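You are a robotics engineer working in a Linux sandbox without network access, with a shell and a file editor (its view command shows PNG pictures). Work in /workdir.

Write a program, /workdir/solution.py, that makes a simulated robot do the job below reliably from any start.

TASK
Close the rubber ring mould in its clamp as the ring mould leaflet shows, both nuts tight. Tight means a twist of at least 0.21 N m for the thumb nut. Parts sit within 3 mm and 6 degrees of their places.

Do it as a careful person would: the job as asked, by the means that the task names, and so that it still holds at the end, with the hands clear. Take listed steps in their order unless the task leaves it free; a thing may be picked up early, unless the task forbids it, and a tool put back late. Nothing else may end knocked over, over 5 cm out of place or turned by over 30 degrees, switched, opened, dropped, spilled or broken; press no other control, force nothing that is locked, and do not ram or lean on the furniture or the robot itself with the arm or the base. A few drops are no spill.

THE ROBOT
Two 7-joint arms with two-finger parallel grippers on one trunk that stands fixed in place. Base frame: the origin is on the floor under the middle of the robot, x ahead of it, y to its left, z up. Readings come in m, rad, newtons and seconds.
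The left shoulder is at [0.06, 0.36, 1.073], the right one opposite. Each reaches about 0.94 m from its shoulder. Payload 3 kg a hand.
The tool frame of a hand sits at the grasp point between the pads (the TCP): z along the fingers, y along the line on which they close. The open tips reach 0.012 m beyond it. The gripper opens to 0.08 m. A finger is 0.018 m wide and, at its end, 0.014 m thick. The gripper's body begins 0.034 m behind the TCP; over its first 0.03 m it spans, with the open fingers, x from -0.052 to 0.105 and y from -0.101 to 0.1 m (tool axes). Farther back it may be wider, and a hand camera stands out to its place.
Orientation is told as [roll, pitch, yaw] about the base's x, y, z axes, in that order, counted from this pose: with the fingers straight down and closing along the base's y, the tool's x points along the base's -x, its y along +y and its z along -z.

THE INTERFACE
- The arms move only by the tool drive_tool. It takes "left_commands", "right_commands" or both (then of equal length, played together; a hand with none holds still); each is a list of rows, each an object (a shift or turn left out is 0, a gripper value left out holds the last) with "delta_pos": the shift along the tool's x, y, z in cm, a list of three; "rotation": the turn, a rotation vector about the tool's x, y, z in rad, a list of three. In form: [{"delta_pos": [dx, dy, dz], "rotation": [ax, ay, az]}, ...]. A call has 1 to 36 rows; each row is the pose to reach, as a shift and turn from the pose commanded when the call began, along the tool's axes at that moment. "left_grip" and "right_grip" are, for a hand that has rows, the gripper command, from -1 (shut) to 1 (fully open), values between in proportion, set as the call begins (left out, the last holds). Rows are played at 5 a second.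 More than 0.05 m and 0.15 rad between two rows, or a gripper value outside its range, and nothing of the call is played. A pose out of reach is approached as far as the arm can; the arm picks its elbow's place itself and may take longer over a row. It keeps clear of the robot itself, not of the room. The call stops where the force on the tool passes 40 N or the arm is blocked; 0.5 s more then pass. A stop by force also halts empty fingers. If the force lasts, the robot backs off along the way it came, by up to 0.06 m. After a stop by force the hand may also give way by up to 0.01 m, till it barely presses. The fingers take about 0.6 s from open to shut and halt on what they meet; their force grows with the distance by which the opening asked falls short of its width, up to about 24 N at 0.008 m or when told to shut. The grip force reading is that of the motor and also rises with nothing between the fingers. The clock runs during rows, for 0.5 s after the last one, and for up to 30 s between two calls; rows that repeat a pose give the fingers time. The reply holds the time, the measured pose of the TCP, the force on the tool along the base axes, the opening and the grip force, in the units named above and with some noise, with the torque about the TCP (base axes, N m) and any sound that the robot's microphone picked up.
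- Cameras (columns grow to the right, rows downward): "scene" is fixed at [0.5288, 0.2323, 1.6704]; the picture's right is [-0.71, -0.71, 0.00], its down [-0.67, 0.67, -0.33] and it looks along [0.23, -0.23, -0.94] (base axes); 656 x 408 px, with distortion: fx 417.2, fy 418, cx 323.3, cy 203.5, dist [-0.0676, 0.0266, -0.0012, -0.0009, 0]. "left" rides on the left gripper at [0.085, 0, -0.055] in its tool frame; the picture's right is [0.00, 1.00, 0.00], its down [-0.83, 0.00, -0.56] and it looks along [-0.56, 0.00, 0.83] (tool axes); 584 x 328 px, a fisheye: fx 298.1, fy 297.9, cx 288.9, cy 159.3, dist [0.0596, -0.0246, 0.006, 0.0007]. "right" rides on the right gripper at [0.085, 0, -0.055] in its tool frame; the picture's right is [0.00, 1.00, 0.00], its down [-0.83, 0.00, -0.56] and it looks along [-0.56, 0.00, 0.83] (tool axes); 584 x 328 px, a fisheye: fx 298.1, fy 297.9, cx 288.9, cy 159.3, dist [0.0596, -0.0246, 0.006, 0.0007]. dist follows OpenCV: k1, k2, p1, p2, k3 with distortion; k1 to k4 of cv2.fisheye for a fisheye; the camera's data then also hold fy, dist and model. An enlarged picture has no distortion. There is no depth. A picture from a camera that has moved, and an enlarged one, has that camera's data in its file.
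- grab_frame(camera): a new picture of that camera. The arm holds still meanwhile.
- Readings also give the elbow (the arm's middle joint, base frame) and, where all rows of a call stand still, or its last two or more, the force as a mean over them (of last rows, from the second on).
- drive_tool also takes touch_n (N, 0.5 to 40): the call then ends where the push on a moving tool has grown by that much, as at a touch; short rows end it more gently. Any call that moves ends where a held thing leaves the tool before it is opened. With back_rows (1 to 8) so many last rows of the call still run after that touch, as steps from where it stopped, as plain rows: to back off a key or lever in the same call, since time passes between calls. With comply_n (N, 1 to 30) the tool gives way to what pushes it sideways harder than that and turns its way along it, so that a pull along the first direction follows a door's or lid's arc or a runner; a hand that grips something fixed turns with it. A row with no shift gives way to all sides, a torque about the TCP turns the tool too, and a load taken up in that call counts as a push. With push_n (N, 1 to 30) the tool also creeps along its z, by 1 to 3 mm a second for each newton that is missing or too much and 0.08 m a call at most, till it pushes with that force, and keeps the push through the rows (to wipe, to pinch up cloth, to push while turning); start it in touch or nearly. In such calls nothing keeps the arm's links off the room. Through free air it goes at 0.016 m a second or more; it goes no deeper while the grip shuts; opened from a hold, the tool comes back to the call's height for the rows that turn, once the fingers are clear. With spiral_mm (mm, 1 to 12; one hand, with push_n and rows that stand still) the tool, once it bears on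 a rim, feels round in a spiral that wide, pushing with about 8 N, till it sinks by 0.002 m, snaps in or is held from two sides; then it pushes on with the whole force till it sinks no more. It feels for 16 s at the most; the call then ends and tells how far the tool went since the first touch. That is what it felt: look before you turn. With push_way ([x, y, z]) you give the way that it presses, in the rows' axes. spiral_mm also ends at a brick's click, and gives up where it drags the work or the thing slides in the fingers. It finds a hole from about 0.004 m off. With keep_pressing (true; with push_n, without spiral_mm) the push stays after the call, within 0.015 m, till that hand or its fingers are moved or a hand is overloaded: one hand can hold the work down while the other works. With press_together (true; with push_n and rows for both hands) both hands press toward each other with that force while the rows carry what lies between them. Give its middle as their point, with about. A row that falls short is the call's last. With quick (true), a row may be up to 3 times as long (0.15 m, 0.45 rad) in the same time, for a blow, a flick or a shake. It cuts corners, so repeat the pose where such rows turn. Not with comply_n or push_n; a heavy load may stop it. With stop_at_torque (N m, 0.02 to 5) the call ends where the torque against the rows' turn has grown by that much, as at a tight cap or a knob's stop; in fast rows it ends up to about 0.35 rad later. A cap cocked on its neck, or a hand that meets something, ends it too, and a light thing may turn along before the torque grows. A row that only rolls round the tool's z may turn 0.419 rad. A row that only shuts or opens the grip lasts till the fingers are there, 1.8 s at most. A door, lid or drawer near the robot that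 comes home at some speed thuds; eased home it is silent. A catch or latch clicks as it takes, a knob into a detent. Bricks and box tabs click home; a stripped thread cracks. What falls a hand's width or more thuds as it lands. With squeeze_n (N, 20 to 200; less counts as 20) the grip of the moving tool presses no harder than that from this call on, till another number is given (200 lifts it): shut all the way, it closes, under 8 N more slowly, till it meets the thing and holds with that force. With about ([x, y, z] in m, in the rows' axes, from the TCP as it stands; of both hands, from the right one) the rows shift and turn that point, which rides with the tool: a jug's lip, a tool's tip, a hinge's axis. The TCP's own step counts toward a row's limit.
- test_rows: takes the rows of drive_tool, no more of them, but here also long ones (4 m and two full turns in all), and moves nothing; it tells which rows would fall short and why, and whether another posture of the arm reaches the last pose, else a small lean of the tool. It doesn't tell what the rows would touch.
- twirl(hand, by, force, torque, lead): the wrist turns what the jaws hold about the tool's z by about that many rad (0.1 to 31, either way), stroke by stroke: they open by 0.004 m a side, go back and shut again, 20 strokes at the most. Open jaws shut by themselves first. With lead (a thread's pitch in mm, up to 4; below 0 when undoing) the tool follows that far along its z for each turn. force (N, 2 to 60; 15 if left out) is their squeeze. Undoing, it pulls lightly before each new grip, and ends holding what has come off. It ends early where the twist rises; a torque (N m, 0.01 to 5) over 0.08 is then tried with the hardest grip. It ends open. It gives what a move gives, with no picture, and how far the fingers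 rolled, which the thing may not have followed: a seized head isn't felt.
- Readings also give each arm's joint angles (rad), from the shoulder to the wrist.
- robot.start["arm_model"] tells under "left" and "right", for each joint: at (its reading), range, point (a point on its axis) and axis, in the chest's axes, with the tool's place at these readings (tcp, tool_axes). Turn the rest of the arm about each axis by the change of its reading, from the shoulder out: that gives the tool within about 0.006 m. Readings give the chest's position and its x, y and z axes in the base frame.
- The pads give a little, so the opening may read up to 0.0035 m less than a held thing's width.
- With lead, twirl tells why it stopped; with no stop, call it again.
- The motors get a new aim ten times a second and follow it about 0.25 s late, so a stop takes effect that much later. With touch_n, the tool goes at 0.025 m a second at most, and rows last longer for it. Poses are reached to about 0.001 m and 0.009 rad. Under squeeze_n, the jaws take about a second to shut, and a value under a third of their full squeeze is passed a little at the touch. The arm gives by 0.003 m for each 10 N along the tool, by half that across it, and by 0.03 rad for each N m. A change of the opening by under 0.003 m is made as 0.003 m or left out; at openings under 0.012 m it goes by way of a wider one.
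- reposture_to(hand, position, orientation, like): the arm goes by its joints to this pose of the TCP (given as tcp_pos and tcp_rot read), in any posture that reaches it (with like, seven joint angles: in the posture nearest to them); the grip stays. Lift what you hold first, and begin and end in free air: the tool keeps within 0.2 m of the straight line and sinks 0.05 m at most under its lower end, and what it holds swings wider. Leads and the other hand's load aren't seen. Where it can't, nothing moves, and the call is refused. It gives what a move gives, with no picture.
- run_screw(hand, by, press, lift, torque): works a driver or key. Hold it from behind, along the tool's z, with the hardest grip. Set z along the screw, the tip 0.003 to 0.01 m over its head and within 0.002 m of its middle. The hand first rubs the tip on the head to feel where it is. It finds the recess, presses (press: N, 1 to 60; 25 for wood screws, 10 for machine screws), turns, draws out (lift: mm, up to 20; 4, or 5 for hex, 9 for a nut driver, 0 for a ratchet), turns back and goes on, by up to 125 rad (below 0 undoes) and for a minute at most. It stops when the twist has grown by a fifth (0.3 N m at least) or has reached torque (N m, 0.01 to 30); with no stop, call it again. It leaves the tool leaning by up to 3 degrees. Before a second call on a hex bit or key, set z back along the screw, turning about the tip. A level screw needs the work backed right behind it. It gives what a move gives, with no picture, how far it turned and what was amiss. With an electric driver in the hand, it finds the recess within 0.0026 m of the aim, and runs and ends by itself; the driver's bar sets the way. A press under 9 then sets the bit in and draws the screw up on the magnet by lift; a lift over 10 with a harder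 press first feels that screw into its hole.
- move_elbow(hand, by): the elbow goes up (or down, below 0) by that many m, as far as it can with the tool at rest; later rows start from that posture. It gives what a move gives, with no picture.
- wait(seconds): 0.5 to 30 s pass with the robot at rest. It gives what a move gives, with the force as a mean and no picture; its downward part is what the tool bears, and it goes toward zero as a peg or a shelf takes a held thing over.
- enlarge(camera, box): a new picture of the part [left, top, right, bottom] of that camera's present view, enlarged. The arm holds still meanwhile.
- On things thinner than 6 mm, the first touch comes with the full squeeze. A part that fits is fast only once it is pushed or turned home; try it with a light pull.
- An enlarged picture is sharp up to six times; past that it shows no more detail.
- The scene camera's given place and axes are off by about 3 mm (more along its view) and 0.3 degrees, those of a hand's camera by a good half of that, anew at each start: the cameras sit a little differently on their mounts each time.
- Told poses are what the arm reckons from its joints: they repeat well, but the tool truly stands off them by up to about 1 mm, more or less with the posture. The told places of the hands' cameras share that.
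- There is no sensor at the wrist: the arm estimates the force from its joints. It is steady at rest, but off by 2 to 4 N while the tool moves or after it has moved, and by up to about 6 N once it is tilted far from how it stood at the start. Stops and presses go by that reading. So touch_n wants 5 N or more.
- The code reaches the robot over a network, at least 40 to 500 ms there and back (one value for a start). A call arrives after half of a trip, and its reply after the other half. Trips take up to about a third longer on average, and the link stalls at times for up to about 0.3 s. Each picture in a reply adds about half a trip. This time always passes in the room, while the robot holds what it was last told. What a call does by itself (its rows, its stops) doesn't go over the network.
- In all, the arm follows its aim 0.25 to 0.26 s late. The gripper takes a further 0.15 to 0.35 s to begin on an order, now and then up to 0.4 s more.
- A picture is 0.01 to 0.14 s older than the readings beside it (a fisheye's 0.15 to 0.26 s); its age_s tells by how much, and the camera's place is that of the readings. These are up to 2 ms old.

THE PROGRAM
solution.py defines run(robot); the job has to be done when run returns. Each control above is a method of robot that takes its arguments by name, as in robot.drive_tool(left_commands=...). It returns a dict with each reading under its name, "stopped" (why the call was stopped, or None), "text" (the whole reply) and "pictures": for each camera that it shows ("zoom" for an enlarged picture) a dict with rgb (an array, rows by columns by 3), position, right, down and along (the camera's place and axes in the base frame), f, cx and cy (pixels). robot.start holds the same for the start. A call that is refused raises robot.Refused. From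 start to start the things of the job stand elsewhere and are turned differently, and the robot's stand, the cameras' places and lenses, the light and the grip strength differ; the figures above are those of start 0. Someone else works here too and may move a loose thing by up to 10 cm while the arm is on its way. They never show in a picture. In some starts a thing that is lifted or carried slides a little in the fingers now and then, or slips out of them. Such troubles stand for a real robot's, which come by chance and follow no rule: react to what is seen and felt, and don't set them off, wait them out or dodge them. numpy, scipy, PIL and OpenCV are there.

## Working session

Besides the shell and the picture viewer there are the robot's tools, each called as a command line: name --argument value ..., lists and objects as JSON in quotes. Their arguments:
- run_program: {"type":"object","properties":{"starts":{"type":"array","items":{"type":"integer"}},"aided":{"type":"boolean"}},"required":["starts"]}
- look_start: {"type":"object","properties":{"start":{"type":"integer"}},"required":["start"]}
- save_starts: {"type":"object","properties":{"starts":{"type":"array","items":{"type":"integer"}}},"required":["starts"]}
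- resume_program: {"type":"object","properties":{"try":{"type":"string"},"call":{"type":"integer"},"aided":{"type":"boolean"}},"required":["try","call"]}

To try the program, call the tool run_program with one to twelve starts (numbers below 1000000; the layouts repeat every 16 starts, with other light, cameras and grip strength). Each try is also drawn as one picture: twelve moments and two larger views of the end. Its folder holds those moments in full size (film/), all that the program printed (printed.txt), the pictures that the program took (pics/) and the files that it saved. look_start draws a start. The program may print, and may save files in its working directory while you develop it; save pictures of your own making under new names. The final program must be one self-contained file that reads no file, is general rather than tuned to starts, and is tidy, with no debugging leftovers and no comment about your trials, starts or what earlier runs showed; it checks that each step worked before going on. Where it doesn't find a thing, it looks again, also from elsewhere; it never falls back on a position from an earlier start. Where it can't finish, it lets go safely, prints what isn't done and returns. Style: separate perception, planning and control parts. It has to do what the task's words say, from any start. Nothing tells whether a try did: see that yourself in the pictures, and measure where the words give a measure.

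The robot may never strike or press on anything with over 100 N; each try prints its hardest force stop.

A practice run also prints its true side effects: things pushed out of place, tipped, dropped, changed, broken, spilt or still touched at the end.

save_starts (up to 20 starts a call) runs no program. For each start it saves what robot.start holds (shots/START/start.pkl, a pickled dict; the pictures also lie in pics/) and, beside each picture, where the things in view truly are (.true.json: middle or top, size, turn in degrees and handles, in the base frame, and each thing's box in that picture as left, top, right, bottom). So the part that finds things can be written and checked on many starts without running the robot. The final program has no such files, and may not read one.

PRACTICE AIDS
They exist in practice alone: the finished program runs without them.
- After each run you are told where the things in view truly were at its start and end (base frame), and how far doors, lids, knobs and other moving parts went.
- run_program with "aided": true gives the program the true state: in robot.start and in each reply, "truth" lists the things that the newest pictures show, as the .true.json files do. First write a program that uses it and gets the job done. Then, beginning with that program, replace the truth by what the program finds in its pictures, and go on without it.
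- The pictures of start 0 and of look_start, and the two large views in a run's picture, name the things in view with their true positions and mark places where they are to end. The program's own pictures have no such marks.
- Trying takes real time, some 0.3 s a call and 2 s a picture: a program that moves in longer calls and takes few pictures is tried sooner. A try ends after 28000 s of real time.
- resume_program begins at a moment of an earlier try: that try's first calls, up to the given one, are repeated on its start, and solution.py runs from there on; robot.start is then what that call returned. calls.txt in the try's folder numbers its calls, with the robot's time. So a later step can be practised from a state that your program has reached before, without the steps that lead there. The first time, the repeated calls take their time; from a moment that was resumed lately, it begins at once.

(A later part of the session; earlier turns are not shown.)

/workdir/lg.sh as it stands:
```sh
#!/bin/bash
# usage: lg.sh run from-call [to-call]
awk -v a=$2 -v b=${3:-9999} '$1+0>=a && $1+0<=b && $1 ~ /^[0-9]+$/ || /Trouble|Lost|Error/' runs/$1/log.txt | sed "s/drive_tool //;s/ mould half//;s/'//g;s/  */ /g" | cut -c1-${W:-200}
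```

```bash
cd /workdir; cat resume.py; cat dev_hook.py | head -150; ./lg.sh 071_start153 125 185
```

```text
import sys,pickle,zlib,base64,glob
run,n=sys.argv[1],int(sys.argv[2])
S=pickle.loads(zlib.decompress(open(f'/workdir/runs/{run}/states.z','rb').read()));print(sorted(S))
if isinstance(S[n],bytes): S[n]=pickle.loads(zlib.decompress(S[n]))
src=''.join(open(f).read() for f in sorted(glob.glob('/workdir/src/*.py')))+open('/workdir/dev_hook.py').read()
src+="\nRESUME=%r\n"%base64.b64encode(zlib.compress(pickle.dumps((n,S[n])))).decode()
for f in sys.argv[3:]: src+=open(f).read()
open('/workdir/solution.py','w').write(src)


# ---------------- dev ----------------
import zlib, pickle, traceback, time, json
np.set_printoptions(precision=1, suppress=True, linewidth=200)
TN={'yellow mould half':'yellow mould half','pink mould half':'pink mould half','pressure plate':'pressure plate','clamp':'mould clamp','slim core':'slim brass core','stout core':'stout brass core','sprue bush':'brass sprue bush','thumb nut':'thumb nut'}
CAP=900
class Spy:
    def __init__(s,robot):
        s.r=robot;s.start=robot.start;s.Refused=robot.Refused;s.n=0;s.truth=robot.start.get('truth');s.t=0;s.log=open('log.txt','w')
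    def __getattr__(s,name):
        f=getattr(s.r,name)
        def call(**k):
            if s.n>CAP: raise KeyboardInterrupt('cap')
            r=f(**k);s.n+=1
            if r.get('truth'): s.truth=r['truth']
            s.t=r.get('time',s.t)
            if name!='enlarge':
                side=k.get('hand') or ('left' if 'left_commands' in k else 'right')
                opt={a:(round(b,2) if isinstance(b,float) else b) for a,b in k.items() if 'commands' not in a and a!='push_way'}
                g=lambda n:np.array(r.get(f'{side}_{n}',0))
                tail=' '.join(l for l in r['text'].split('\n') if not l.startswith(('left_','right_','chest','time','stops so far')) and 'joints allow' not in l)[:400].replace('the force on the tool changed by as much as was asked','TOUCH').split('; the commanded pose now')[0]
                s.say(f"  {name} {side[0]} n={len(k.get(side+'_commands',[]))} {opt} p={g('tcp_pos')*1e3} F={g('contact_force')} Mz={g('moment')[2] if g('moment').size>1 else 0:.2f} w={g('gripper_width')*1e3:.1f}/{g('grip_force'):.0f} j3={g('joint angles')[2]:.2f} j7={g('joint angles')[6]:.2f} ez={g('elbow')[2]:.2f} | {tail}")
            return r
        return call
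    def say(s,x): s.log.write(f'{s.n:3d} {s.t:5.0f} {x}\n');s.log.flush()
def terr(spy,shape,pose):
    c=[t for t in (spy.truth or []) if t['name']==TN[shape.name]]
    if not c: return ''
    mid=transform(pose,UP*(0.036 if shape.name=='clamp' else shape.height/2))
    t=min(c,key=lambda t:np.linalg.norm(np.array(t['centre'])-mid))
    return f"err={(mid-t['centre'])*1e3} {np.degrees(wrapped(yaw_of(pose)-np.radians(t['yaw']),2*np.pi if shape.name=='clamp' else shape.period)) if shape.period else 0:.1f}"
VIEWS=[];LAST=[None,None]
def install(spy):
    global fit_pose
    _fit=fit_pose
    def fit(views,shape,pose,leeway,others=(),*a,**k):
        p,s=_fit(views,shape,pose,leeway,others,*a,**k)
        if not QUIET: 
            spy.say(f"    fit {shape.name} v{len(views)} sup={s:.2f} d={pose_difference(p,pose)[:3]*1e3} r={np.degrees(pose_difference(p,pose)[3:])} {terr(spy,shape,p)}")
            v=views[-1]
            if LAST[0]!=spy.n: LAST[:]=spy.n,cv2.imencode('.jpg',v.rgb,[1,88])[1]
            VIEWS.append((spy.n,dict(n=spy.n,jpg=LAST[1],f=v.focal,c=v.centre,camera=v.camera,name=shape.name,p0=pose,p=p,s=s,
                px=v.project(transform(p,visible_edges(v,shape,p,others)[:,:3])).astype(np.float32)),shape,pose,p,s))
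        return p,s
    fit_pose=fit
    def wrap(cls,name,quiet=False,show=lambda *a:''):
        f=getattr(cls,name)
        def g(self,*a,**k):
            if quiet: QUIET.append(1)
            else: spy.say(f'{name} {show(*a)}')
            try: r=f(self,*a,**k)
            finally:
                if quiet: QUIET.pop()
            if quiet: spy.say(f'{name} -> {[t.name for t in r] if isinstance(r,list) else r}')
            return r
        setattr(cls,name,g)
    wrap(Scene,'survey',True);wrap(Scene,'label_share',True);wrap(Job,'calibrate',True)
    _ml=Job.measure_load
    def ml(self,hand,place):
        b=hand.pose@hand.load_pose;_ml(self,hand,place);a=hand.pose@hand.load_pose
        spy.say(f'    MEAS slid={pose_difference(a,b)[:3]*1e3} off={pose_difference(a,place.pose)[:3]*1e3} r={np.degrees(pose_difference(a,place.pose)[3:])}')
    Job.measure_load=ml
    _fp=Scene.find_in_place
    def fp(self,thing,place,view,tol):
        k=len(VIEWS);r=_fp(self,thing,place,view,tol)
        spy.say(f"    INPLACE {thing.name} {r} mounted={thing in self.mounted} {[(round(float(v[4][2,3]-place.pose[2,3])*1e3,1),round(float(np.degrees(lean_of(v[4])))),round(v[5],2)) for v in VIEWS[k:k+2]+VIEWS[-1:]]}");return r
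    Scene.find_in_place=fp
    _id=Scene.identify
    def idf(self,view,spot,suspect):
        QUIET.append(1);r=_id(self,view,spot,suspect);QUIET.pop()
        spy.say(f"    IDENT {suspect.name} {r} {[(t.name,t.position*1e3,round(np.degrees(lean_of(t.pose))),terr(spy,t.shape,t.pose)) for t in self.loose if t.shape.is_round and t.pose is not None]}");return r
    Scene.identify=idf
    _fa=Scene.find_astray
    def fa(self,thing,views,spot):
        QUIET.append(1);r=_fa(self,thing,views,spot);QUIET.pop()
        spy.say(f"    ASTRAY {thing.name} v{len(views)} spot={spot[:2]*1e3} {r} "+(f"mid={transform(thing.pose,UP*thing.shape.height/2)*1e3} lean={np.degrees(lean_of(thing.pose)):.0f} roll={np.degrees(np.arcsin(thing.pose[2,1])):.0f} {terr(spy,thing.shape,thing.pose)} " if r else '')+str([(t['centre'],t['tilt']) for t in (spy.truth or []) if t['name']==TN[thing.name]]))
        if r: fit_pose(views,thing.shape,thing.pose,ON_TABLE,self.bodies([thing]))
        return r
    Scene.find_astray=fa
    _st=Scene.set_table
    def st(self,z): spy.say(f'    TABLE {self.table*1e3:.1f} -> {z*1e3:.1f}');_st(self,z)
    Scene.set_table=st
    _sv=Job.surviving
    @contextmanager
    def sv(self):
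        with _sv(self):
            try: yield
            except Trouble: raise
            except Exception:
                spy.say(traceback.format_exc());print('UNEXPECTED');raise
    Job.surviving=sv
    _fm=fit_mount
    def fm(*a):
        r=_fm(*a);spy.say(f'    MOUNT {r[0][:3,3]*1e3} {np.degrees(rotation_vector(r[0]))*10} z={r[1][2,3]*1e3:.1f} sup={r[2]:.2f}');return r
    globals()['fit_mount']=fm
    _un=Scene.update_nut
    def un(self,nut,view):
        QUIET.append(1);ok=_un(self,nut,view);QUIET.pop()
        p,s=fit_pose([view],NUT,nut.pose,ON_STUD,self.bodies_near(nut.position,[nut]))
        spy.say(f"    NUT ok={ok} play={self.play_under(nut)*1e3:.2f} {[(t['name'][:5],t['foot_top_z'],t['tilt'],t['yaw']) for t in (spy.truth or []) if ('nut' in t['name'] or 'plate' in t['name']) and t['centre'][2]>.78]}")
        return ok
    Scene.update_nut=un
    wrap(Job,'carry_out',show=lambda m:f"{m.thing.name} {m.side} cost={m.cost:.1f} host={m.place.host and m.place.host.name} tilt={[round(np.pi-lean_of(t),2) for t in m.tools]}")
    for n in('drag','slide','press_from_above','line_up','push_home','let_go','read_label','run_down','fasten','put_back','tighten','wring','withdraw'):
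        if hasattr(Job,n): wrap(Job,n,show=lambda *a:' '.join(str(x) for x in a if isinstance(x,Exception)))
QUIET=[]
def dump():
    pickle.dump([v[1] for v in VIEWS],open('fits.pkl','wb'))
STATES={};RESUME=None
def things(job): return [job.scene.clamp]+job.scene.parts
def checkpoint(job,spy,start):
    sc=job.scene;T=things(job)
    STATES[spy.n]=zlib.compress(pickle.dumps(dict(poses=[t.pose for t in T],lost=[t.lost_at for t in T],mounted=[T.index(t) for t in sc.mounted],table=sc.table,clutter=sc.clutter.astype(np.float16),bare=np.packbits(sc.bare),
        mounts={s:h.mount_error for s,h in job.hands.items()},flags={k:v for k,v in vars(job).items() if isinstance(v,(bool,str,int,float))},start=start)),1)
def restore(job,st,spy):
    sc=job.scene;T=things(job)
    for t,p in zip(T,st['poses']): t.pose=p
    for t,p in zip(T,st.get('lost',())): t.lost_at=p
    sc.mounted=[T[i] for i in st['mounted']];sc.table=st['table'];sc.clutter=st['clutter'].astype(np.float32)
    sc.bare=np.unpackbits(st['bare']).reshape(Grid.SHAPE)>0
    for s,h in job.hands.items(): h.mount_error=st['mounts'][s];h.reading=spy.r.start
    vars(job).update(st['flags']);job.calibrated=True
def run(robot):
    global print
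    import zlib,base64
    spy=Spy(robot);install(spy)
    _print=print
    def print(*a):
        spy.say('PRINT '+' '.join(map(str,a)));_print(spy.n,*a)
    if RESUME:
        spy.n,st=pickle.loads(zlib.decompress(base64.b64decode(RESUME)));start=st['start']
        spy.start=dict(start,pictures={s:dict(p,rgb=np.zeros((328,584,3),np.uint8)) for s,p in start['pictures'].items()})
    else:
        start={k:v for k,v in robot.start.items() if k not in('truth','pictures')}
        start['pictures']={s:{k:v for k,v in robot.start['pictures'][s].items() if k!='rgb'} for s in('left','right')}
    job=Job(spy)
    for name in('carry_out','slide','fasten','drag','run_down','tighten','wring','take_stock','search_for'):
        def w(name=name,f=getattr(Job,name,None)):
            def g(self,*a,**k):
                self.scene.clutter is None or checkpoint(self,spy,start);return f(self,*a,**k)
            return g
        if hasattr(Job,name): setattr(Job,name,w())
    try:
        if RESUME:
            restore(job,st,spy)
            _s=Job.survey;_g=Job.get_clear
            def skip(self): Job.survey=_s;Job.get_clear=_g
            Job.survey=skip;Job.get_clear=lambda self:None
        if 'chaos' in globals(): chaos(job,spy)
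125 261 l n=7 {touch_n: 7.0} p=[ 672.5 -109.3 755.6] F=[ 1.1 -1.1 0.5] Mz=0.16 w=57.6/0 j3=0.03 j7=1.49 ez=1.12 | 
126 262 l n=1 {left_grip: -1.0} p=[ 672.5 -109.3 755.7] F=[ 1.1 -1.2 0.2] Mz=0.17 w=47.4/42 j3=0.03 j7=1.49 ez=1.12 | 
126 262 line_up 
127 264 l n=4 {} p=[ 672.6 -109.5 770.7] F=[ 0.9 -0.7 -1.7] Mz=-0.16 w=47.4/42 j3=0.03 j7=1.49 ez=1.13 | 
128 270 l n=24 {} p=[615.5 57.4 863.7] F=[ 0. -0.8 -0.6] Mz=0.15 w=47.4/42 j3=0.52 j7=-0.77 ez=1.29 | 
129 270 fit clamp v1 sup=0.93 d=[ 0.4 -0.3 0.2] r=[ 0. 0. -0.2] err=[ 0.6 -1.2 0.6] -0.7
129 270 fit clamp v1 sup=0.94 d=[ 0.1 -0. 0.1] r=[ 0. -0. 0.] err=[ 0.7 -1.2 0.7] -0.7
129 270 fit yellow v1 sup=1.00 d=[-0.3 0.2 0. ] r=[ 0. -0. 0.] err=[ 0.8 -0.6 1.1] -0.7
129 270 fit stout core v1 sup=0.89 d=[-0.1 0.2 0. ] r=[ 0. -0. 0.] err=[ 0.8 -0.9 1.6] 0.0
129 270 fit slim core v1 sup=0.90 d=[ 0.4 -0.5 0. ] r=[ 0. -0. 0.] err=[ 0.8 -1.3 1.6] 0.0
130 272 l n=9 {} p=[726.3 61.8 812.3] F=[ 2.3 -0.3 -1.4] Mz=-0.10 w=47.4/42 j3=0.43 j7=-0.89 ez=1.20 | 
131 272 fit pink v1 sup=1.00 d=[-0.1 0. 0.3] r=[ 0.6 -0.1 0.1] err=[ 0.2 -0.6 1.1] 0.1
131 272 fit clamp v1 sup=0.88 d=[-0.2 0.1 0.1] r=[-0. -0. 0.6] err=[ 0.5 -1.1 0.8] -0.2
131 272 fit clamp v1 sup=0.89 d=[-0.2 0.4 -0. ] r=[ 0. -0. -0.2] err=[ 0.3 -0.7 0.8] -0.4
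131 272 MEAS slid=[-0.1 0. 0.3] off=[ 0.5 -0.1 29. ] r=[ 0.8 -0. -0.8]
131 272 push_home 
132 274 l n=3 {} p=[725.1 61.8 804.2] F=[ 0.7 -0.7 -0.5] Mz=0.10 w=47.4/42 j3=0.43 j7=-0.88 ez=1.19 | 
133 276 l n=8 {touch_n: 7.0} p=[726. 61.7 797.8] F=[ 0.5 -1.2 1. ] Mz=0.03 w=47.4/42 j3=0.43 j7=-0.88 ez=1.19 | stopped in row 4 (left hand): TOUCH
134 278 l n=5 {push_n: 12.0} p=[726. 61.4 797. ] F=[-3.3 -1. 10.3] Mz=-0.11 w=47.4/42 j3=0.43 j7=-0.89 ez=1.19 | 
135 278 fit pink v1 sup=0.09 d=[0. 3.3 0.7] r=[ 5.7 0.3 -0.1] err=[-0.1 0.3 9.6] -0.4
135 278 fit pink v1 sup=0.27 d=[-0.1 2. -0.8] r=[-3.8 -0.1 -0. ] err=[-0.3 0.4 5. ] -0.3
135 278 fit pink v1 sup=0.81 d=[-0.1 2.9 -0.3] r=[ 0.9 0. -0.1] err=[-0.3 0.6 2.5] -0.4
135 278 fit clamp v1 sup=0.46 d=[0.3 0.9 0.2] r=[-0. 0. 0.6] err=[0.5 0.2 1. ] 0.2
135 278 fit clamp v1 sup=0.46 d=[-4.1 0.1 -0. ] r=[ 0. 0. -4.1] err=[-3.5 0.3 1. ] -4.0
135 278 MEAS slid=[-0.1 2.9 -6.3] off=[-0.2 1.2 7.2] r=[ 0.5 0.2 -0.8]
136 282 l n=17 {push_n: 22.0} p=[726.6 60.9 781.6] F=[-6.2 1.4 18.9] Mz=0.24 w=49.9/42 j3=0.41 j7=-0.89 ez=1.18 | 
137 282 fit pink v1 sup=0.19 d=[-0.1 2.1 -0.5] r=[ 8. 0.2 -0.5] err=[ 0.4 3.1 -6.5] -0.9
137 282 fit pink v1 sup=0.32 d=[-0.5 0.4 -1. ] r=[-1.3 -0.1 0.1] err=[-0.1 2.7 -9.8] -0.3
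137 282 fit pink v1 sup=0.32 d=[-0.4 0.4 2.1] r=[-1.5 -0. 0.2] err=[-0. 2.7 -9.8] -0.2
137 282 fit pink v1 sup=0.16 d=[-0.4 1.2 0.9] r=[-0.2 -0.2 -0.5] err=[-0. 3.4 -2. ] -0.9
137 282 fit pink v1 sup=0.00 d=[0. 0. 0.] r=[0. 0. 0.] err=[ 0.4 2.1 -14.9] -0.4
137 282 fit pink v1 sup=0.00 d=[0. 0. 0.] r=[0. 0. 0.] err=[ 0.4 2.1 -17.9] -0.4
137 282 fit pink v1 sup=0.22 d=[-0.2 3.1 0.7] r=[ 4.1 0.3 -0.2] err=[ 0.3 3.4 -5.4] -0.6
137 282 fit pink v1 sup=0.34 d=[-0.5 0.4 -1.1] r=[-9.7 -0.5 0.1] err=[ -0.1 2.7 -10. ] -0.3
137 282 fit pink v1 sup=0.31 d=[-0.5 0.4 1.8] r=[-9.7 -0.4 0.1] err=[ -0.1 2.7 -10. ] -0.2
137 282 fit pink v1 sup=0.28 d=[0.3 1.2 4.3] r=[-3.7 -0.1 -0. ] err=[0.7 2.6 1.4] -0.4
137 282 fit pink v1 sup=0.33 d=[-0.5 0.4 4.8] r=[-9.6 -0.4 0.1] err=[ -0.1 2.7 -10.1] -0.3
137 282 fit pink v1 sup=0.32 d=[-0.5 0.4 7.8] r=[-9.6 -0.4 0.1] err=[ -0.1 2.7 -10.1] -0.3
137 282 fit pink v1 sup=0.19 d=[-1. -0. -0.7] r=[ 2.6 -0.2 -0.7] err=[-0.7 2.9 -6.6] -1.1
137 282 fit pink v1 sup=0.20 d=[-0.7 -1. -1.4] r=[-3. -0.3 -0.5] err=[ -0.4 2.7 -10.4] -0.9
137 282 fit pink v1 sup=0.51 d=[-0.7 -0.3 -3.1] r=[ 2.8 0.1 -0.4] err=[ -0.3 2.6 -15. ] -0.8
137 282 fit pink v1 sup=0.33 d=[0.1 2.3 2.4] r=[-0.2 0.1 0. ] err=[ 0.5 5.7 -0.5] -0.3
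137 282 fit pink v1 sup=0.00 d=[ 0.2 -3.5 -7.1] r=[-2.3 -0.1 -0.1] err=[ 0.5 0.2 -22.1] -0.5
137 282 fit pink v1 sup=0.38 d=[-0.5 0.4 1.3] r=[-1.6 -0.1 0. ] err=[ -0.1 3.9 -16.7] -0.4
137 282 fit clamp v1 sup=0.45 d=[ 0. -1.1 -0.4] r=[ 0. -0. -0.4] err=[-3.5 -0.8 0.6] -4.4
137 282 fit clamp v1 sup=0.47 d=[-0.2 -0.5 0.6] r=[ 0. -0. -0.2] err=[-3.7 -1.3 1.2] -4.6
137 282 fit stout core v1 sup=0.53 d=[0.1 0.2 0. ] r=[ 0. 0. -0.] err=[ 0.2 -0.7 1.5] 0.0
137 282 MEAS slid=[-0.7 -0.3 -9.1] off=[ -0.2 1.5 -16.9] r=[-5.3 -0.5 -0.8]
137 282 let_go 
138 285 l n=1 {left_grip: 0.45} p=[726.4 60.9 780.3] F=[1.4 0.6 0.8] Mz=0.03 w=57.9/0 j3=0.41 j7=-0.89 ez=1.18 | 
139 287 l n=8 {} p=[726.7 60.8 825.8] F=[ 1.8 -1. -0.2] Mz=-0.10 w=57.9/0 j3=0.44 j7=-0.89 ez=1.20 | 
140 287 fit clamp v1 sup=0.37 d=[0.1 0.1 0.4] r=[-0. 0. 0.2] err=[-3.7 -1.1 1.5] -4.4
140 287 PRINT Set back: the clamp is not where it was.
141 288 l n=1 {left_grip: 0.65} p=[726.7 60.8 825.7] F=[ 1.8 -1. -0.2] Mz=-0.10 w=65.9/0 j3=0.44 j7=-0.89 ez=1.20 | 
142 290 l n=4 {} p=[726.4 61.1 845. ] F=[ 2. -1.7 0.2] Mz=-0.09 w=65.9/0 j3=0.45 j7=-0.90 ez=1.21 | 
143 294 l n=19 {left_grip: 1.0} p=[ 379.9 499.8 1073.1] F=[ 1.3 -1.1 0.6] Mz=0.05 w=79.7/0 j3=0.14 j7=-0.50 ez=1.38 | 
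144 298 r n=13 {right_grip: 1.0} p=[ 516.7 -160.4 1088.1] F=[-0.7 0.3 -0.7] Mz=0.22 w=79.7/0 j3=0.37 j7=0.35 ez=1.38 | 
146 300 r n=9 {right_grip: 1.0} p=[ 694.3 -160.4 1080.9] F=[-0.5 -0.7 0.4] Mz=0.02 w=79.7/0 j3=0.31 j7=0.36 ez=1.28 | 
148 305 r n=16 {right_grip: 1.0} p=[ 379.7 -500.1 1071.8] F=[0.6 0. 0.7] Mz=-0.03 w=79.7/0 j3=-0.06 j7=-0.38 ez=1.38 | 
149 308 l n=13 {left_grip: 1.0} p=[ 520.6 159.3 1088.5] F=[ 1.8 -0.6 1.8] Mz=-0.17 w=79.7/0 j3=0.67 j7=0.40 ez=1.37 | 
151 311 l n=9 {left_grip: 1.0} p=[ 695.9 158.4 1082.4] F=[ 0. -1.2 1.8] Mz=-0.01 w=79.7/0 j3=0.60 j7=0.44 ez=1.28 | 
152 311 survey -> [pink]
153 322 l n=16 {left_grip: 1.0} p=[ 379.1 498.9 1072.3] F=[0.1 0.9 0.6] Mz=0.06 w=79.7/0 j3=0.18 j7=-0.52 ez=1.38 | 
154 327 r n=18 {right_grip: 1.0} p=[ 711.9 -39.7 1054.6] F=[ 0.2 -0.6 1. ] Mz=0.07 w=79.7/0 j3=0.39 j7=0.56 ez=1.27 | 
156 330 r n=12 {right_grip: 1.0} p=[ 587.2 -341.1 1088.2] F=[ 1.2 -1.5 -1.3] Mz=0.08 w=79.7/0 j3=0.32 j7=0.08 ez=1.36 | 
158 334 r n=13 {right_grip: 1.0} p=[ 557.9 27.1 1084.8] F=[ 0.8 -0.7 -0.5] Mz=0.03 w=79.7/0 j3=0.59 j7=0.30 ez=1.30 | 
160 338 r n=18 {right_grip: 1.0} p=[ 379.5 -500. 1071.9] F=[0.4 0.4 0.3] Mz=-0.08 w=79.7/0 j3=-0.03 j7=-0.40 ez=1.38 | 
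161 343 l n=18 {left_grip: 1.0} p=[ 714.3 39.5 1056.4] F=[1.2 0.3 0.9] Mz=-0.05 w=79.7/0 j3=0.66 j7=0.64 ez=1.26 | 
163 346 l n=12 {left_grip: 1.0} p=[ 588.7 339.2 1089.1] F=[ 1.6 -2.1 1. ] Mz=-0.16 w=79.7/0 j3=0.66 j7=0.14 ez=1.36 | 
165 350 l n=13 {left_grip: 1.0} p=[ 559. -29.4 1084.1] F=[-0.3 -1.2 1. ] Mz=-0.01 w=79.7/0 j3=0.84 j7=0.38 ez=1.29 | 
166 350 survey -> [pink]
167 364 l n=11 {left_grip: 1.0} p=[688.5 79.9 883.5] F=[ 2.2 -0.7 1.5] Mz=0.08 w=79.7/0 j3=0.67 j7=0.35 ez=1.26 | 
168 364 fit clamp v1 sup=0.51 d=[ 1. -0.6 -0.2] r=[ 0. 0. -0.2] err=[ 0.4 -0.6 1. ] -0.7
168 364 fit clamp v1 sup=0.87 d=[0. 0. 0.] r=[ 0. 0. -0.] err=[ 0.4 -0.6 1. ] -0.7
168 364 fit yellow v1 sup=0.36 d=[-3.2 -1.1 0. ] r=[ 0. 0. -4.4] err=[ 1.9 -0.8 0.8] -0.5
168 364 fit stout core v1 sup=0.47 d=[-2.4 -1.8 -0. ] r=[-0. -0. -0.] err=[ 3. -1.4 1.3] 0.0
168 364 fit slim core v1 sup=0.37 d=[-0.2 -0.2 -0. ] r=[-0. -0. -0.] err=[ 3.5 -0.6 1.3] 0.0
168 364 fit pink v1 sup=0.99 d=[-2.9 -1.5 -0.2] r=[-0. -0. -4.4] err=[ 1.1 -0.1 0.6] -0.5
168 364 fit pink v1 sup=0.63 d=[-2.2 -1.5 -3.1] r=[-0. -0. -4.3] err=[ 1.9 -0.2 0.2] -0.4
168 364 fit pink v1 sup=0.30 d=[-1.4 -1.4 -5.1] r=[-0. -0. -4.1] err=[ 2.7 -0. 0.7] -0.2
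168 364 fit pink v1 sup=0.29 d=[-0.3 0.6 3.8] r=[-0. -0. -4.4] err=[ 3.8 2. 12.1] -0.5
168 364 fit pink v1 sup=0.29 d=[-0.4 0.6 1.4] r=[-0. -0. -4.4] err=[ 3.7 2. 12.2] -0.5
168 364 fit pink v1 sup=0.29 d=[-0.4 0.7 -0.9] r=[-0. -0. -4.4] err=[ 3.7 2. 12.4] -0.5
168 364 fit pink v1 sup=0.13 d=[-0.5 -0.4 1.3] r=[-0. -0. 1.1] err=[ 3.5 0.9 17.1] 5.0
168 364 INPLACE pink True mounted=True [(-0.2, 0, 0.99), (-0.6, 0, 0.63), (16.3, 0, 0.13)]
168 364 carry_out pressure plate left cost=0.1 host=clamp tilt=[0.0, 0.0]
169 369 l n=18 {left_grip: 0.5} p=[624.9 238.1 800.5] F=[ 0.7 -0.4 0.3] Mz=-0.04 w=59.8/0 j3=0.86 j7=-1.25 ez=1.25 | 
170 369 fit pressure plate v1 sup=1.00 d=[ 0.4 -0.4 -0.5] r=[ 0. -0. -0.1] err=[ 0.1 -0.7 0.7] -0.0
171 371 l n=7 {} p=[626. 237.1 765.4] F=[-0.2 -1.2 -0.6] Mz=0.09 w=59.8/0 j3=0.79 j7=-1.23 ez=1.23 | 
172 373 l n=4 {touch_n: 7.0} p=[623.9 237.2 755.1] F=[ 0.5 -1.2 0. ] Mz=-0.03 w=59.8/0 j3=0.77 j7=-1.22 ez=1.23 | 
173 374 l n=1 {left_grip: -1.0} p=[624.7 237.3 755. ] F=[-0.4 -1.2 1.9] Mz=-0.06 w=51.8/42 j3=0.78 j7=-1.22 ez=1.23 | 
173 374 line_up 
174 376 l n=4 {} p=[624.7 237.2 769.7] F=[-0.1 -1.5 -1.7] Mz=-0.08 w=51.8/42 j3=0.81 j7=-1.23 ez=1.23 | 
175 379 l n=12 {} p=[615.7 56.9 879.4] F=[ 0.9 -0.8 -1.5] Mz=0.07 w=51.8/42 j3=0.90 j7=-0.58 ez=1.27 | 
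176 379 fit clamp v1 sup=0.59 d=[ 0.4 -0.3 -0.1] r=[ 0. -0. 0.] err=[ 0.8 -0.9 0.9] -0.7
176 379 fit clamp v1 sup=0.96 d=[ 0. -0. -0.] r=[ 0. -0. 0.] err=[ 0.9 -0.9 0.8] -0.6
176 379 fit pink v1 sup=0.99 d=[-3.3 -1.4 0.1] r=[ 0. -0. -4.5] err=[ 1.2 -0.4 0.7] -0.6
177 382 l n=8 {} p=[726.2 61.9 841.8] F=[ 1.3 -0.7 -3.2] Mz=0.05 w=51.8/42 j3=0.76 j7=-0.75 ez=1.19 | 
178 382 fit pressure plate v1 sup=0.98 d=[ 0.1 -0.2 0.4] r=[ 0.3 -0. 0. ] err=[ 0.3 -0.7 0.8] -0.5
178 382 fit clamp v1 sup=1.00 d=[-0.3 0.2 -0. ] r=[-0. 0. 0.] err=[ 0.6 -0.7 0.8] -0.6
178 382 MEAS slid=[ 0.1 -0.2 0.4] off=[ 0.7 0.1 42.9] r=[0.5 0. 0.1]
178 382 push_home 
179 384 l n=3 {} p=[724.8 61.8 832.4] F=[ 0.5 0.5 -2. ] Mz=0.04 w=51.8/42 j3=0.79 j7=-0.73 ez=1.18 | 
180 387 l n=11 {touch_n: 7.0} p=[726.1 61.1 806. ] F=[ 0.2 -1.9 -0.8] Mz=0.18 w=51.8/41 j3=0.76 j7=-0.74 ez=1.17 | stopped in row 11 (left hand): TOUCH
181 387 fit pressure plate v1 sup=1.00 d=[-0.1 0.8 -0.3] r=[4.2 0.2 0.1] err=[ 0.1 -1.1 0.7] 0.2
181 387 fit clamp v1 sup=0.89 d=[-0.3 -0.2 0. ] r=[ 0. -0. -0.] err=[ 0.3 -0.9 0.9] -0.6
181 387 fit clamp v1 sup=0.90 d=[0. 0. 0.] r=[ 0. -0. 0.] err=[ 0.3 -0.9 0.9] -0.6
181 387 MEAS slid=[-0.1 0.8 -0.3] off=[0.8 0.1 6.8] r=[ 3.8 0.3 -0.2]
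181 387 let_go 
182 388 l n=1 {left_grip: 0.5} p=[726.1 61. 806.3] F=[-0.2 -1.4 0.3] Mz=0.01 w=59.8/0 j3=0.76 j7=-0.74 ez=1.17 | 
183 391 l n=8 {} p=[726.2 61.6 851.3] F=[0.1 0.8 0.6] Mz=-0.02 w=59.8/0 j3=0.79 j7=-0.76 ez=1.19 | 
184 391 fit clamp v1 sup=0.94 d=[0.2 0.2 0.1] r=[-0. 0. 0.] err=[ 0.5 -0.8 1. ] -0.6
184 391 fit clamp v1 sup=0.94 d=[0. 0. 0.] r=[ 0. -0. -0.] err=[ 0.5 -0.8 1. ] -0.6
184 391 fit pressure plate v1 sup=0.34 d=[-0.4 -0.5 0.2] r=[ 0. -0. 0.9] err=[ 0.1 -0.2 -1.8] 1.3
184 391 fit pressure plate v1 sup=0.42 d=[0.5 0. 1.5] r=[ 0. -0. 0.9] err=[1. 0.3 2.1] 1.3
184 391 fit pressure plate v1 sup=0.43 d=[ 0.5 0. -0.9] r=[ 0. -0. 0.9] err=[1. 0.3 2.1] 1.2
184 391 fit pressure plate v1 sup=0.41 d=[ 0.3 0.2 -3. ] r=[ 0. -0. -0.2] err=[0.8 0.4 2.5] 0.2
184 391 fit pressure plate v1 sup=0.35 d=[-0.6 -1.3 -3. ] r=[ 0. 0. -1.6] err=[-0.1 -1. 5. ] -1.2
184 391 fit pressure plate v1 sup=0.32 d=[-1.4 -0.9 -2.3] r=[ 0. 0. -1.6] err=[-0.9 -0.7 8.2] -1.2
184 391 fit pressure plate v1 sup=0.30 d=[-1.6 -0.7 -4. ] r=[ 0. 0. -1.6] err=[-1.1 -0.5 9.1] -1.2
184 391 fit pressure plate v1 sup=0.38 d=[0.1 1.5 6.3] r=[ 0. -0. -0.1] err=[ 0.6 1.8 21.8] 0.3
184 391 fit pressure plate v1 sup=0.38 d=[0.1 1.5 3.8] r=[ 0. -0. -0.1] err=[ 0.6 1.8 21.8] 0.3
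184 391 fit pressure plate v1 sup=0.38 d=[0.1 1.5 1.3] r=[ 0. -0. -0.1] err=[ 0.6 1.8 21.8] 0.3
184 391 fit pressure plate v1 sup=0.30 d=[ 0.3 -0.8 -1.2] r=[-0. -0. -0.] err=[ 0.8 -0.6 21.8] 0.4
184 391 fit pressure plate v1 sup=0.30 d=[ 0.3 -1.2 -3.7] r=[ 0. -0. -0.] err=[ 0.8 -0.9 21.8] 0.4
184 391 fit pressure plate v1 sup=0.91 d=[-0.2 -0.1 -0.8] r=[ 5. 0.2 -1.2] err=[ 0.9 -0.2 1.3] 0.1
184 391 INPLACE pressure plate True mounted=True [(0.2, 0, 0.34), (4.0, 0, 0.42), (3.3, 5, 0.91)]
185 394 l n=7 {left_grip: -1.0} p=[725.3 87.4 850.2] F=[ 0.2 -1.4 1.5] Mz=0.05 w=0.0/30 j3=0.82 j7=-1.05 ez=1.20 | 
```

```bash
cd /workdir; cat src/38_scene.py
```

```text
@dataclass(eq=False)
class Thing:
    """A thing on the table; lost_at is where the hand was when a move of it last went wrong."""

    shape: Shape
    pose: np.ndarray = None
    lost_at: np.ndarray = None

    @property
    def name(self):
        return self.shape.name

    @property
    def position(self):
        return self.pose[:3, 3]

    @property
    def middle(self):
        return transform(self.pose, UP * self.shape.height / 2)

    @property
    def stands(self):
        return self.pose is not None and is_upright(self.pose)

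    @property
    def lies(self):
        return abs(self.pose[2, 2]) < 0.5

    @property
    def heading(self):
        return heading_of(self.pose[:3, 2]) if self.lies else yaw_of(self.pose)

    def gap_to(self, point):
        """How far the point lies outside the thing, as seen from above."""
        hull = cv2.convexHull((corners_of((self.shape.solids, self.pose))[:, :2] / MM).astype(np.float32))
        return -MM * cv2.pointPolygonTest(hull, tuple(map(float, point[:2] / MM)), True)


def nearest_equivalent(shape, pose, former):
    """Of the poses that look the same, the one that is turned least from the former."""
    if former is None or shape.is_round:
        return pose
    turn = yaw_of(inverse(pose) @ former)
    return pose @ flat_pose(yaw=turn - wrapped(turn, shape.period))


def explains(things, shape, spot, margin):
    """Whether one of the things lies at the spot and has the shape's colour."""
    return any(thing.shape.colour == shape.colour and thing.gap_to(spot) < margin for thing in things)


def best_assignment(things, found):
    """For each thing a sighting of its shape or None, no two at one place, with the greatest merit in all."""
    def merit(choice):
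        chosen = [sighting for sighting in choice if sighting]
        if any(np.linalg.norm(a[2][:2, 3] - b[2][:2, 3]) < 0.45 * (a[1].width + b[1].width)
               for a, b in itertools.combinations(chosen, 2)):
            return -1.0
        return sum(sighting[0] for sighting in chosen)

    options = [[None] + [sighting for sighting in found if sighting[1] is thing.shape] for thing in things]
    return max(itertools.product(*options), key=merit)


class Scene:
    """What is known of the table and of the things on it."""

    LOW_CLUTTER, TALL_CLUTTER, CLUTTER_SLOPE = 24 * MM, 0.28, 2.8
    PLAIN_MERIT, SEARCH_REACH, PLATE_PLAY = 0.58, 0.1, 2.6 * MM

    def __init__(self):
        self.clamp, self.yellow, self.stout, self.slim, self.pink, self.plate, self.bush = map(
            Thing, (CLAMP, YELLOW, STOUT, SLIM, PINK, PLATE, BUSH))
        self.nuts = [Thing(NUT), Thing(NUT)]
        self.parts = [self.yellow, self.stout, self.slim, self.pink, self.plate, *self.nuts, self.bush]
        self.mounted, self.held = [], None
        self.table = self.clutter = self.bare = None
        self.leads = {}

    @property
    def stack(self):
        return [self.clamp] + self.mounted

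    @property
    def loose(self):
        return [part for part in self.parts if part not in self.mounted and part is not self.held]

    @property
    def missing(self):
        return [part for part in self.loose if part.pose is None]

    @property
    def plate_seat(self):
        """The pose of the mounted plate when it is right down."""
        return flat_pose(*self.plate.middle[:2], self.clamp.position[2] + PLATE_TOP - PLATE_HEIGHT, yaw_of(self.plate.pose))

    @property
    def plate_is_wedged(self):
        return self.plate in self.mounted and self.plate.position[2] - self.plate_seat[2, 3] > self.PLATE_PLAY

    def known(self, without=()):
        absent = [*without, *self.carried_with(self.held)]
        return [thing for thing in [self.clamp] + self.parts if thing.pose is not None and thing not in absent]

    def bodies(self, without=()):
        return [(thing.shape.solids, thing.pose) for thing in self.known(without)]

    def bodies_near(self, point, without=()):
        return [body for body in self.bodies(without) if np.linalg.norm(body[1][:2, 3] - point[:2]) < 0.2]

    def stack_shape(self):
        back = inverse(self.clamp.pose) if self.mounted else None
        return replace(CLAMP, riders=tuple((part.shape, back @ part.pose) for part in self.mounted))

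    def move_stack(self, pose):
        for part in self.mounted:
            part.pose = pose @ inverse(self.clamp.pose) @ part.pose
        self.clamp.pose = pose

    def carried_with(self, thing):
        return self.stack if thing is self.clamp else [thing]

    def put(self, thing, pose):
        if thing is self.clamp:
            self.move_stack(pose)
        thing.pose = pose

    @contextmanager
    def supposing(self):
        """Undo, on leaving, whatever was moved or mounted meanwhile."""
        poses, mounted = {thing: thing.pose for thing in [self.clamp] + self.parts}, list(self.mounted)
        yield
        self.mounted = mounted
        for thing, pose in poses.items():
            thing.pose = pose

    def set_table(self, z):
        for thing in [self.clamp] + self.parts:
            if thing.pose is not None:
                thing.pose = raised(thing.pose, z - self.table)
        self.table = z

    def measure_table(self, views):
        self.table = table_height(views)
        heights = [fit_pose(views, shape, max(found, key=lambda sighting: sighting[0])[2], ANY_HEIGHT, reach=4 * MM)[0][2, 3]
                   for shape in (YELLOW, PINK, PLATE) if (found := sightings(views, shape, self.table, True))]
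        self.table = float(np.median(heights)) if heights else self.table

    def find_stack(self, views):
        """Find the clamp, with all that is mounted in it, wherever it stands in the views."""
        shape = self.stack_shape()
        shape.period = 2 * np.pi if self.mounted else np.pi
        found = [sighting for colours in (["steel"], ["steel", "gold", "pink", "black"])
                 for sighting in sightings(views, shape, self.table, True, colours=colours)]
        if found:
            self.move_stack(nearest_equivalent(CLAMP, max(found, key=lambda sighting: sighting[0])[2], self.clamp.pose))
        return bool(found)

    def survey(self, views):
        """Find all things anew; returns those that the views do not show."""
        if self.table is None:
            self.measure_table(views)
        bare = np.fmax.reduce([view.from_above(view.colours["table"], self.table) for view in views]) > 0.5
        top = table_top(bare)
        open_ground = top & ~wide_parts(~bare)
        placed = list(self.stack) if self.find_stack(views) else []
        missing = [] if placed else [self.clamp]
        for group in ([PLATE], [YELLOW], [PINK], [NUT], [STOUT, SLIM, BUSH]):
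            things = [thing for thing in self.loose if thing.shape in group]
            others = [(thing.shape.solids, thing.pose) for thing in placed]
            found = [sighting for shape in {thing.shape for thing in things}
                     for sighting in sightings(views, shape, self.table, open_ground | (shape.width > NUT.width), others)
                     if (shape.is_round or sighting[0] > self.PLAIN_MERIT) and not explains(placed, shape, sighting[2][:3, 3], 3 * MM)]
            for thing, sighting in zip(things, best_assignment(things, found)):
                thing.pose = sighting[2] if sighting else None
                (placed if sighting else missing).append(thing)
        self.map_clutter(views, top)
        for shape in {part.shape for part in self.loose} if missing else ():
            spots = (brass_spots(views, self.table, open_ground) if shape.is_round else
                     [pose[:3, 3] for pose, _ in outline_matches(views, shape, self.table, open_ground, [shape.colour])])
            self.leads[shape] = [spot for spot in spots if not explains(placed, shape, spot, 6 * MM)]
        return missing

    def map_clutter(self, views, top):
        """Heights for all else on the table: small things count as low, wide ones as leaning sheets."""
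        layers = [view.from_above(np.where(view.shadow_of(self.bodies(), 5 * MM) & ~view.colours["table"], np.nan,
                                           ~view.colours["table"]), self.table) for view in views]
        seen = np.isfinite(np.fmax.reduce([view.from_above(view.unblocked, self.table) for view in views]))
        strange = ndimage.binary_opening((np.fmin.reduce(layers) > 0.5) | ~seen, iterations=2)
        strange_on_top = ndimage.binary_opening(strange & top, iterations=3)
        sheets = Grid.depth_inside(~wide_parts(strange_on_top)) < 0.03
        slope = np.minimum(self.CLUTTER_SLOPE * Grid.depth_inside(strange), self.TALL_CLUTTER)
        self.clutter = (strange_on_top * np.maximum(self.LOW_CLUTTER, slope * sheets)).astype(np.float32)
        self.bare = top & ~strange

    def identify(self, view, spot, suspect):
        """Find which brass part is near the spot and how it lies; the suspect takes that part's former pose."""
        others = self.bodies_near(spot, [suspect])
        fits = [] if suspect.pose is None else [(suspect, fit_resting([view], suspect.shape, suspect.pose, ON_TABLE, others))]
        fits += [(thing, fit) for thing in self.loose if thing.shape.is_round
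                 for fit in close_sightings(view, thing.shape, np.append(spot[:2], self.table), others)]
        merits = [((thing, pose), support * (1 if brass_top_agrees([view], thing.shape, pose) else 0.6))
                  for thing, (pose, support) in fits if share_shown(view, thing.shape, pose, others) > 0.25]
        if not merits or (best := likeliest(merits))[1] < CLEAR_SUPPORT:
            return False
        thing, pose = best[0]
        suspect.pose = thing.pose
        self.pick_out(thing, pose)
        return True

    def pick_out(self, thing, pose):
        """What passed for clutter turns out to be the thing."""
        thing.pose = pose
        Grid.paint(self.clutter, corners_of((thing.shape.padded(8 * MM), pose)), 0.0)

    def likely_spots(self, thing):
        """Where to look for a part that has gone astray, the likeliest spot first and none twice."""
        sighted = None if thing.pose is None else thing.position
        spots = []
        for spot in (sighted, thing.lost_at, self.clamp.position, *self.leads.get(thing.shape, [])[:3]):
            if spot is not None and all(np.linalg.norm(spot[:2] - other[:2]) > 0.4 * self.SEARCH_REACH for other in spots):
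                spots.append(np.append(spot[:2], self.table + self.LOW_CLUTTER))
        return spots

    def find_astray(self, thing, views, spot):
        """Look around the spot for a part that may lean on something or lie on it; returns whether it was found."""
        extent = np.array([self.SEARCH_REACH, self.SEARCH_REACH, 0.0])
        seeds = np.append(spot[:2], self.table) + np.random.default_rng(0).uniform(-extent, extent + UP * 0.085, (60000, 3))
        seeds = seeds[np.argsort(np.linalg.norm(seeds - spot, axis=1))]
        seeds = seeds[self.clutter[Grid.cells(seeds)] < 2 * self.LOW_CLUTTER]
        things = [other for other in self.known([thing]) if np.linalg.norm(other.position - spot) < 0.3]
        pose, support = fit_any_pose(views, thing.shape, things, seeds, self.table)
        if support > PLAIN_SUPPORT:
            self.pick_out(thing, pose)
        return support > PLAIN_SUPPORT

    def update_loose(self, thing, view):
        """Fit a loose thing close to where it was; returns whether the view could be made sense of."""
        others = self.bodies_near(thing.position, [thing])
        pose, support = fit = fit_any_way_round(view, thing.shape, thing.pose, others)
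        if thing.shape.is_round and (support <= FULL_SUPPORT or not brass_top_agrees([view], thing.shape, pose)):
            return self.identify(view, thing.position, thing)
        pose, support = level_or_cocked(view, thing.shape, fit, others)
        if support > CLEAR_SUPPORT:
            thing.pose = nearest_equivalent(thing.shape, pose, thing.pose)
        return support > CLEAR_SUPPORT

    def find_in_place(self, thing, place, view, tolerance):
        """Look for a part in or just above its place, and count it as mounted if it sits home; returns whether it is there."""
        thing.pose, others = place.pose, self.bodies_near(place.pose[:3, 3], [thing])
        if thing.shape is NUT:
            found = seated = self.update_nut(thing, view)
        else:
            fits = [fit_resting([view], thing.shape, raised(place.pose, gap), IN_SEAT, others, 2 * MM)
                    for gap in np.arange(0, place.entry + 1 * MM, 2.5 * MM)]
            pose, support = level_or_cocked(view, thing.shape, likeliest(fits), others)
            gap = thing.shape.gap_under(pose, place.pose)
            found, seated = support > PLAIN_SUPPORT, gap < max(tolerance, place.loose_fit)
            thing.pose = place.pose if gap < tolerance else pose
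        if found and seated:
            self.mounted.append(thing)
        return found

    def update_stack(self, view, leeway=ON_TABLE, reach=4 * MM):
        """Fit the clamp and what is mounted close to where they were; returns whether the view bears them out."""
        others = self.bodies_near(self.clamp.position, self.stack)
        pose, support = fit_pose([view], self.stack_shape(), self.clamp.pose, leeway, others, levelled(self.clamp.pose), reach)
        if support < FAIR_SUPPORT:
            return False
        self.move_stack(pose)
        for thing in self.stack:
            others = self.bodies_near(thing.position, [thing])
            level = thing.shape is not NUT and not (thing is self.plate and self.plate_is_wedged)
            if self.mounted and level and share_shown(view, thing.shape, thing.pose, others) > 0.25:
                pose, support = fit_resting([view], thing.shape, levelled(thing.pose), IN_STACK, others, 1.5 * MM)
                thing.pose = pose if support > FAIR_SUPPORT else thing.pose
        return True

    def update_plate(self, view):
        """Until the nuts hold it the plate may ride up and wedge on its studs; returns whether it has risen or sunk."""
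        plate, seat, others = self.plate, self.plate_seat, self.bodies_near(self.plate.position, [self.plate])
        pose, support = fit_resting([view], PLATE, plate.pose, ON_TABLE, others)
        if support > PLAIN_SUPPORT and abs(pose[2, 3] - plate.position[2]) < self.PLATE_PLAY:
            return False
        guesses = [seat @ make_pose(UP * (front + back) / 2, rotation(np.array([0.0, (back - front) / np.ptp(STUDS), 0.0])))
                   for front, back in itertools.product(np.arange(0, 25, 4) * MM, repeat=2)]
        pose, support = max((fit_resting([view], PLATE, guess, COCKED, others) for guess in guesses), key=lambda fit: fit[1])
        moved = support > FULL_SUPPORT and abs(pose[2, 3] - plate.position[2]) > self.PLATE_PLAY
        if moved:
            plate.pose = pose
        return moved

    def update_nut(self, nut, view):
        """Find how high a nut stands on its stud; returns whether the view bears it out."""
        stud = min((transform(self.clamp.pose, (*stud, 0.0)) for stud in STUDS), key=lambda foot: np.linalg.norm(foot - nut.position))
        others = self.bodies_near(nut.position, [nut])
        fits = [fit_pose([view], NUT, flat_pose(*stud + UP * height, yaw), ON_STUD, others)
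                for height in np.linspace(PLATE_TOP, THREAD_START, 4) for yaw in look_alike_turns(NUT)]
        pose, support = max(fits, key=lambda fit: fit[1])
        if support > FAIR_SUPPORT:
            nut.pose = pose
        return support > FAIR_SUPPORT

    def play_under(self, nut):
        """The gap between a nut and the plate."""
        return nut.position[2] - self.plate.position[2] - PLATE_HEIGHT

    def label_share(self, view, side):
        """How much of one long side of the clamp shows paper, where bare steel mirrors the table; None if hidden."""
        points = transform(self.clamp.pose, [(x * MM, side * 45.3 * MM, z * MM) for x in range(-40, 41, 2) for z in (4, 5.5, 7)])
        points = points[view.clear_of(points, self.bodies_near(self.clamp.position, [self.clamp]))]
        if len(points) < 50:
            return None
        return 1 - float(view.sample(view.project(points), view.colours["table"].astype(np.float32)).mean())
```

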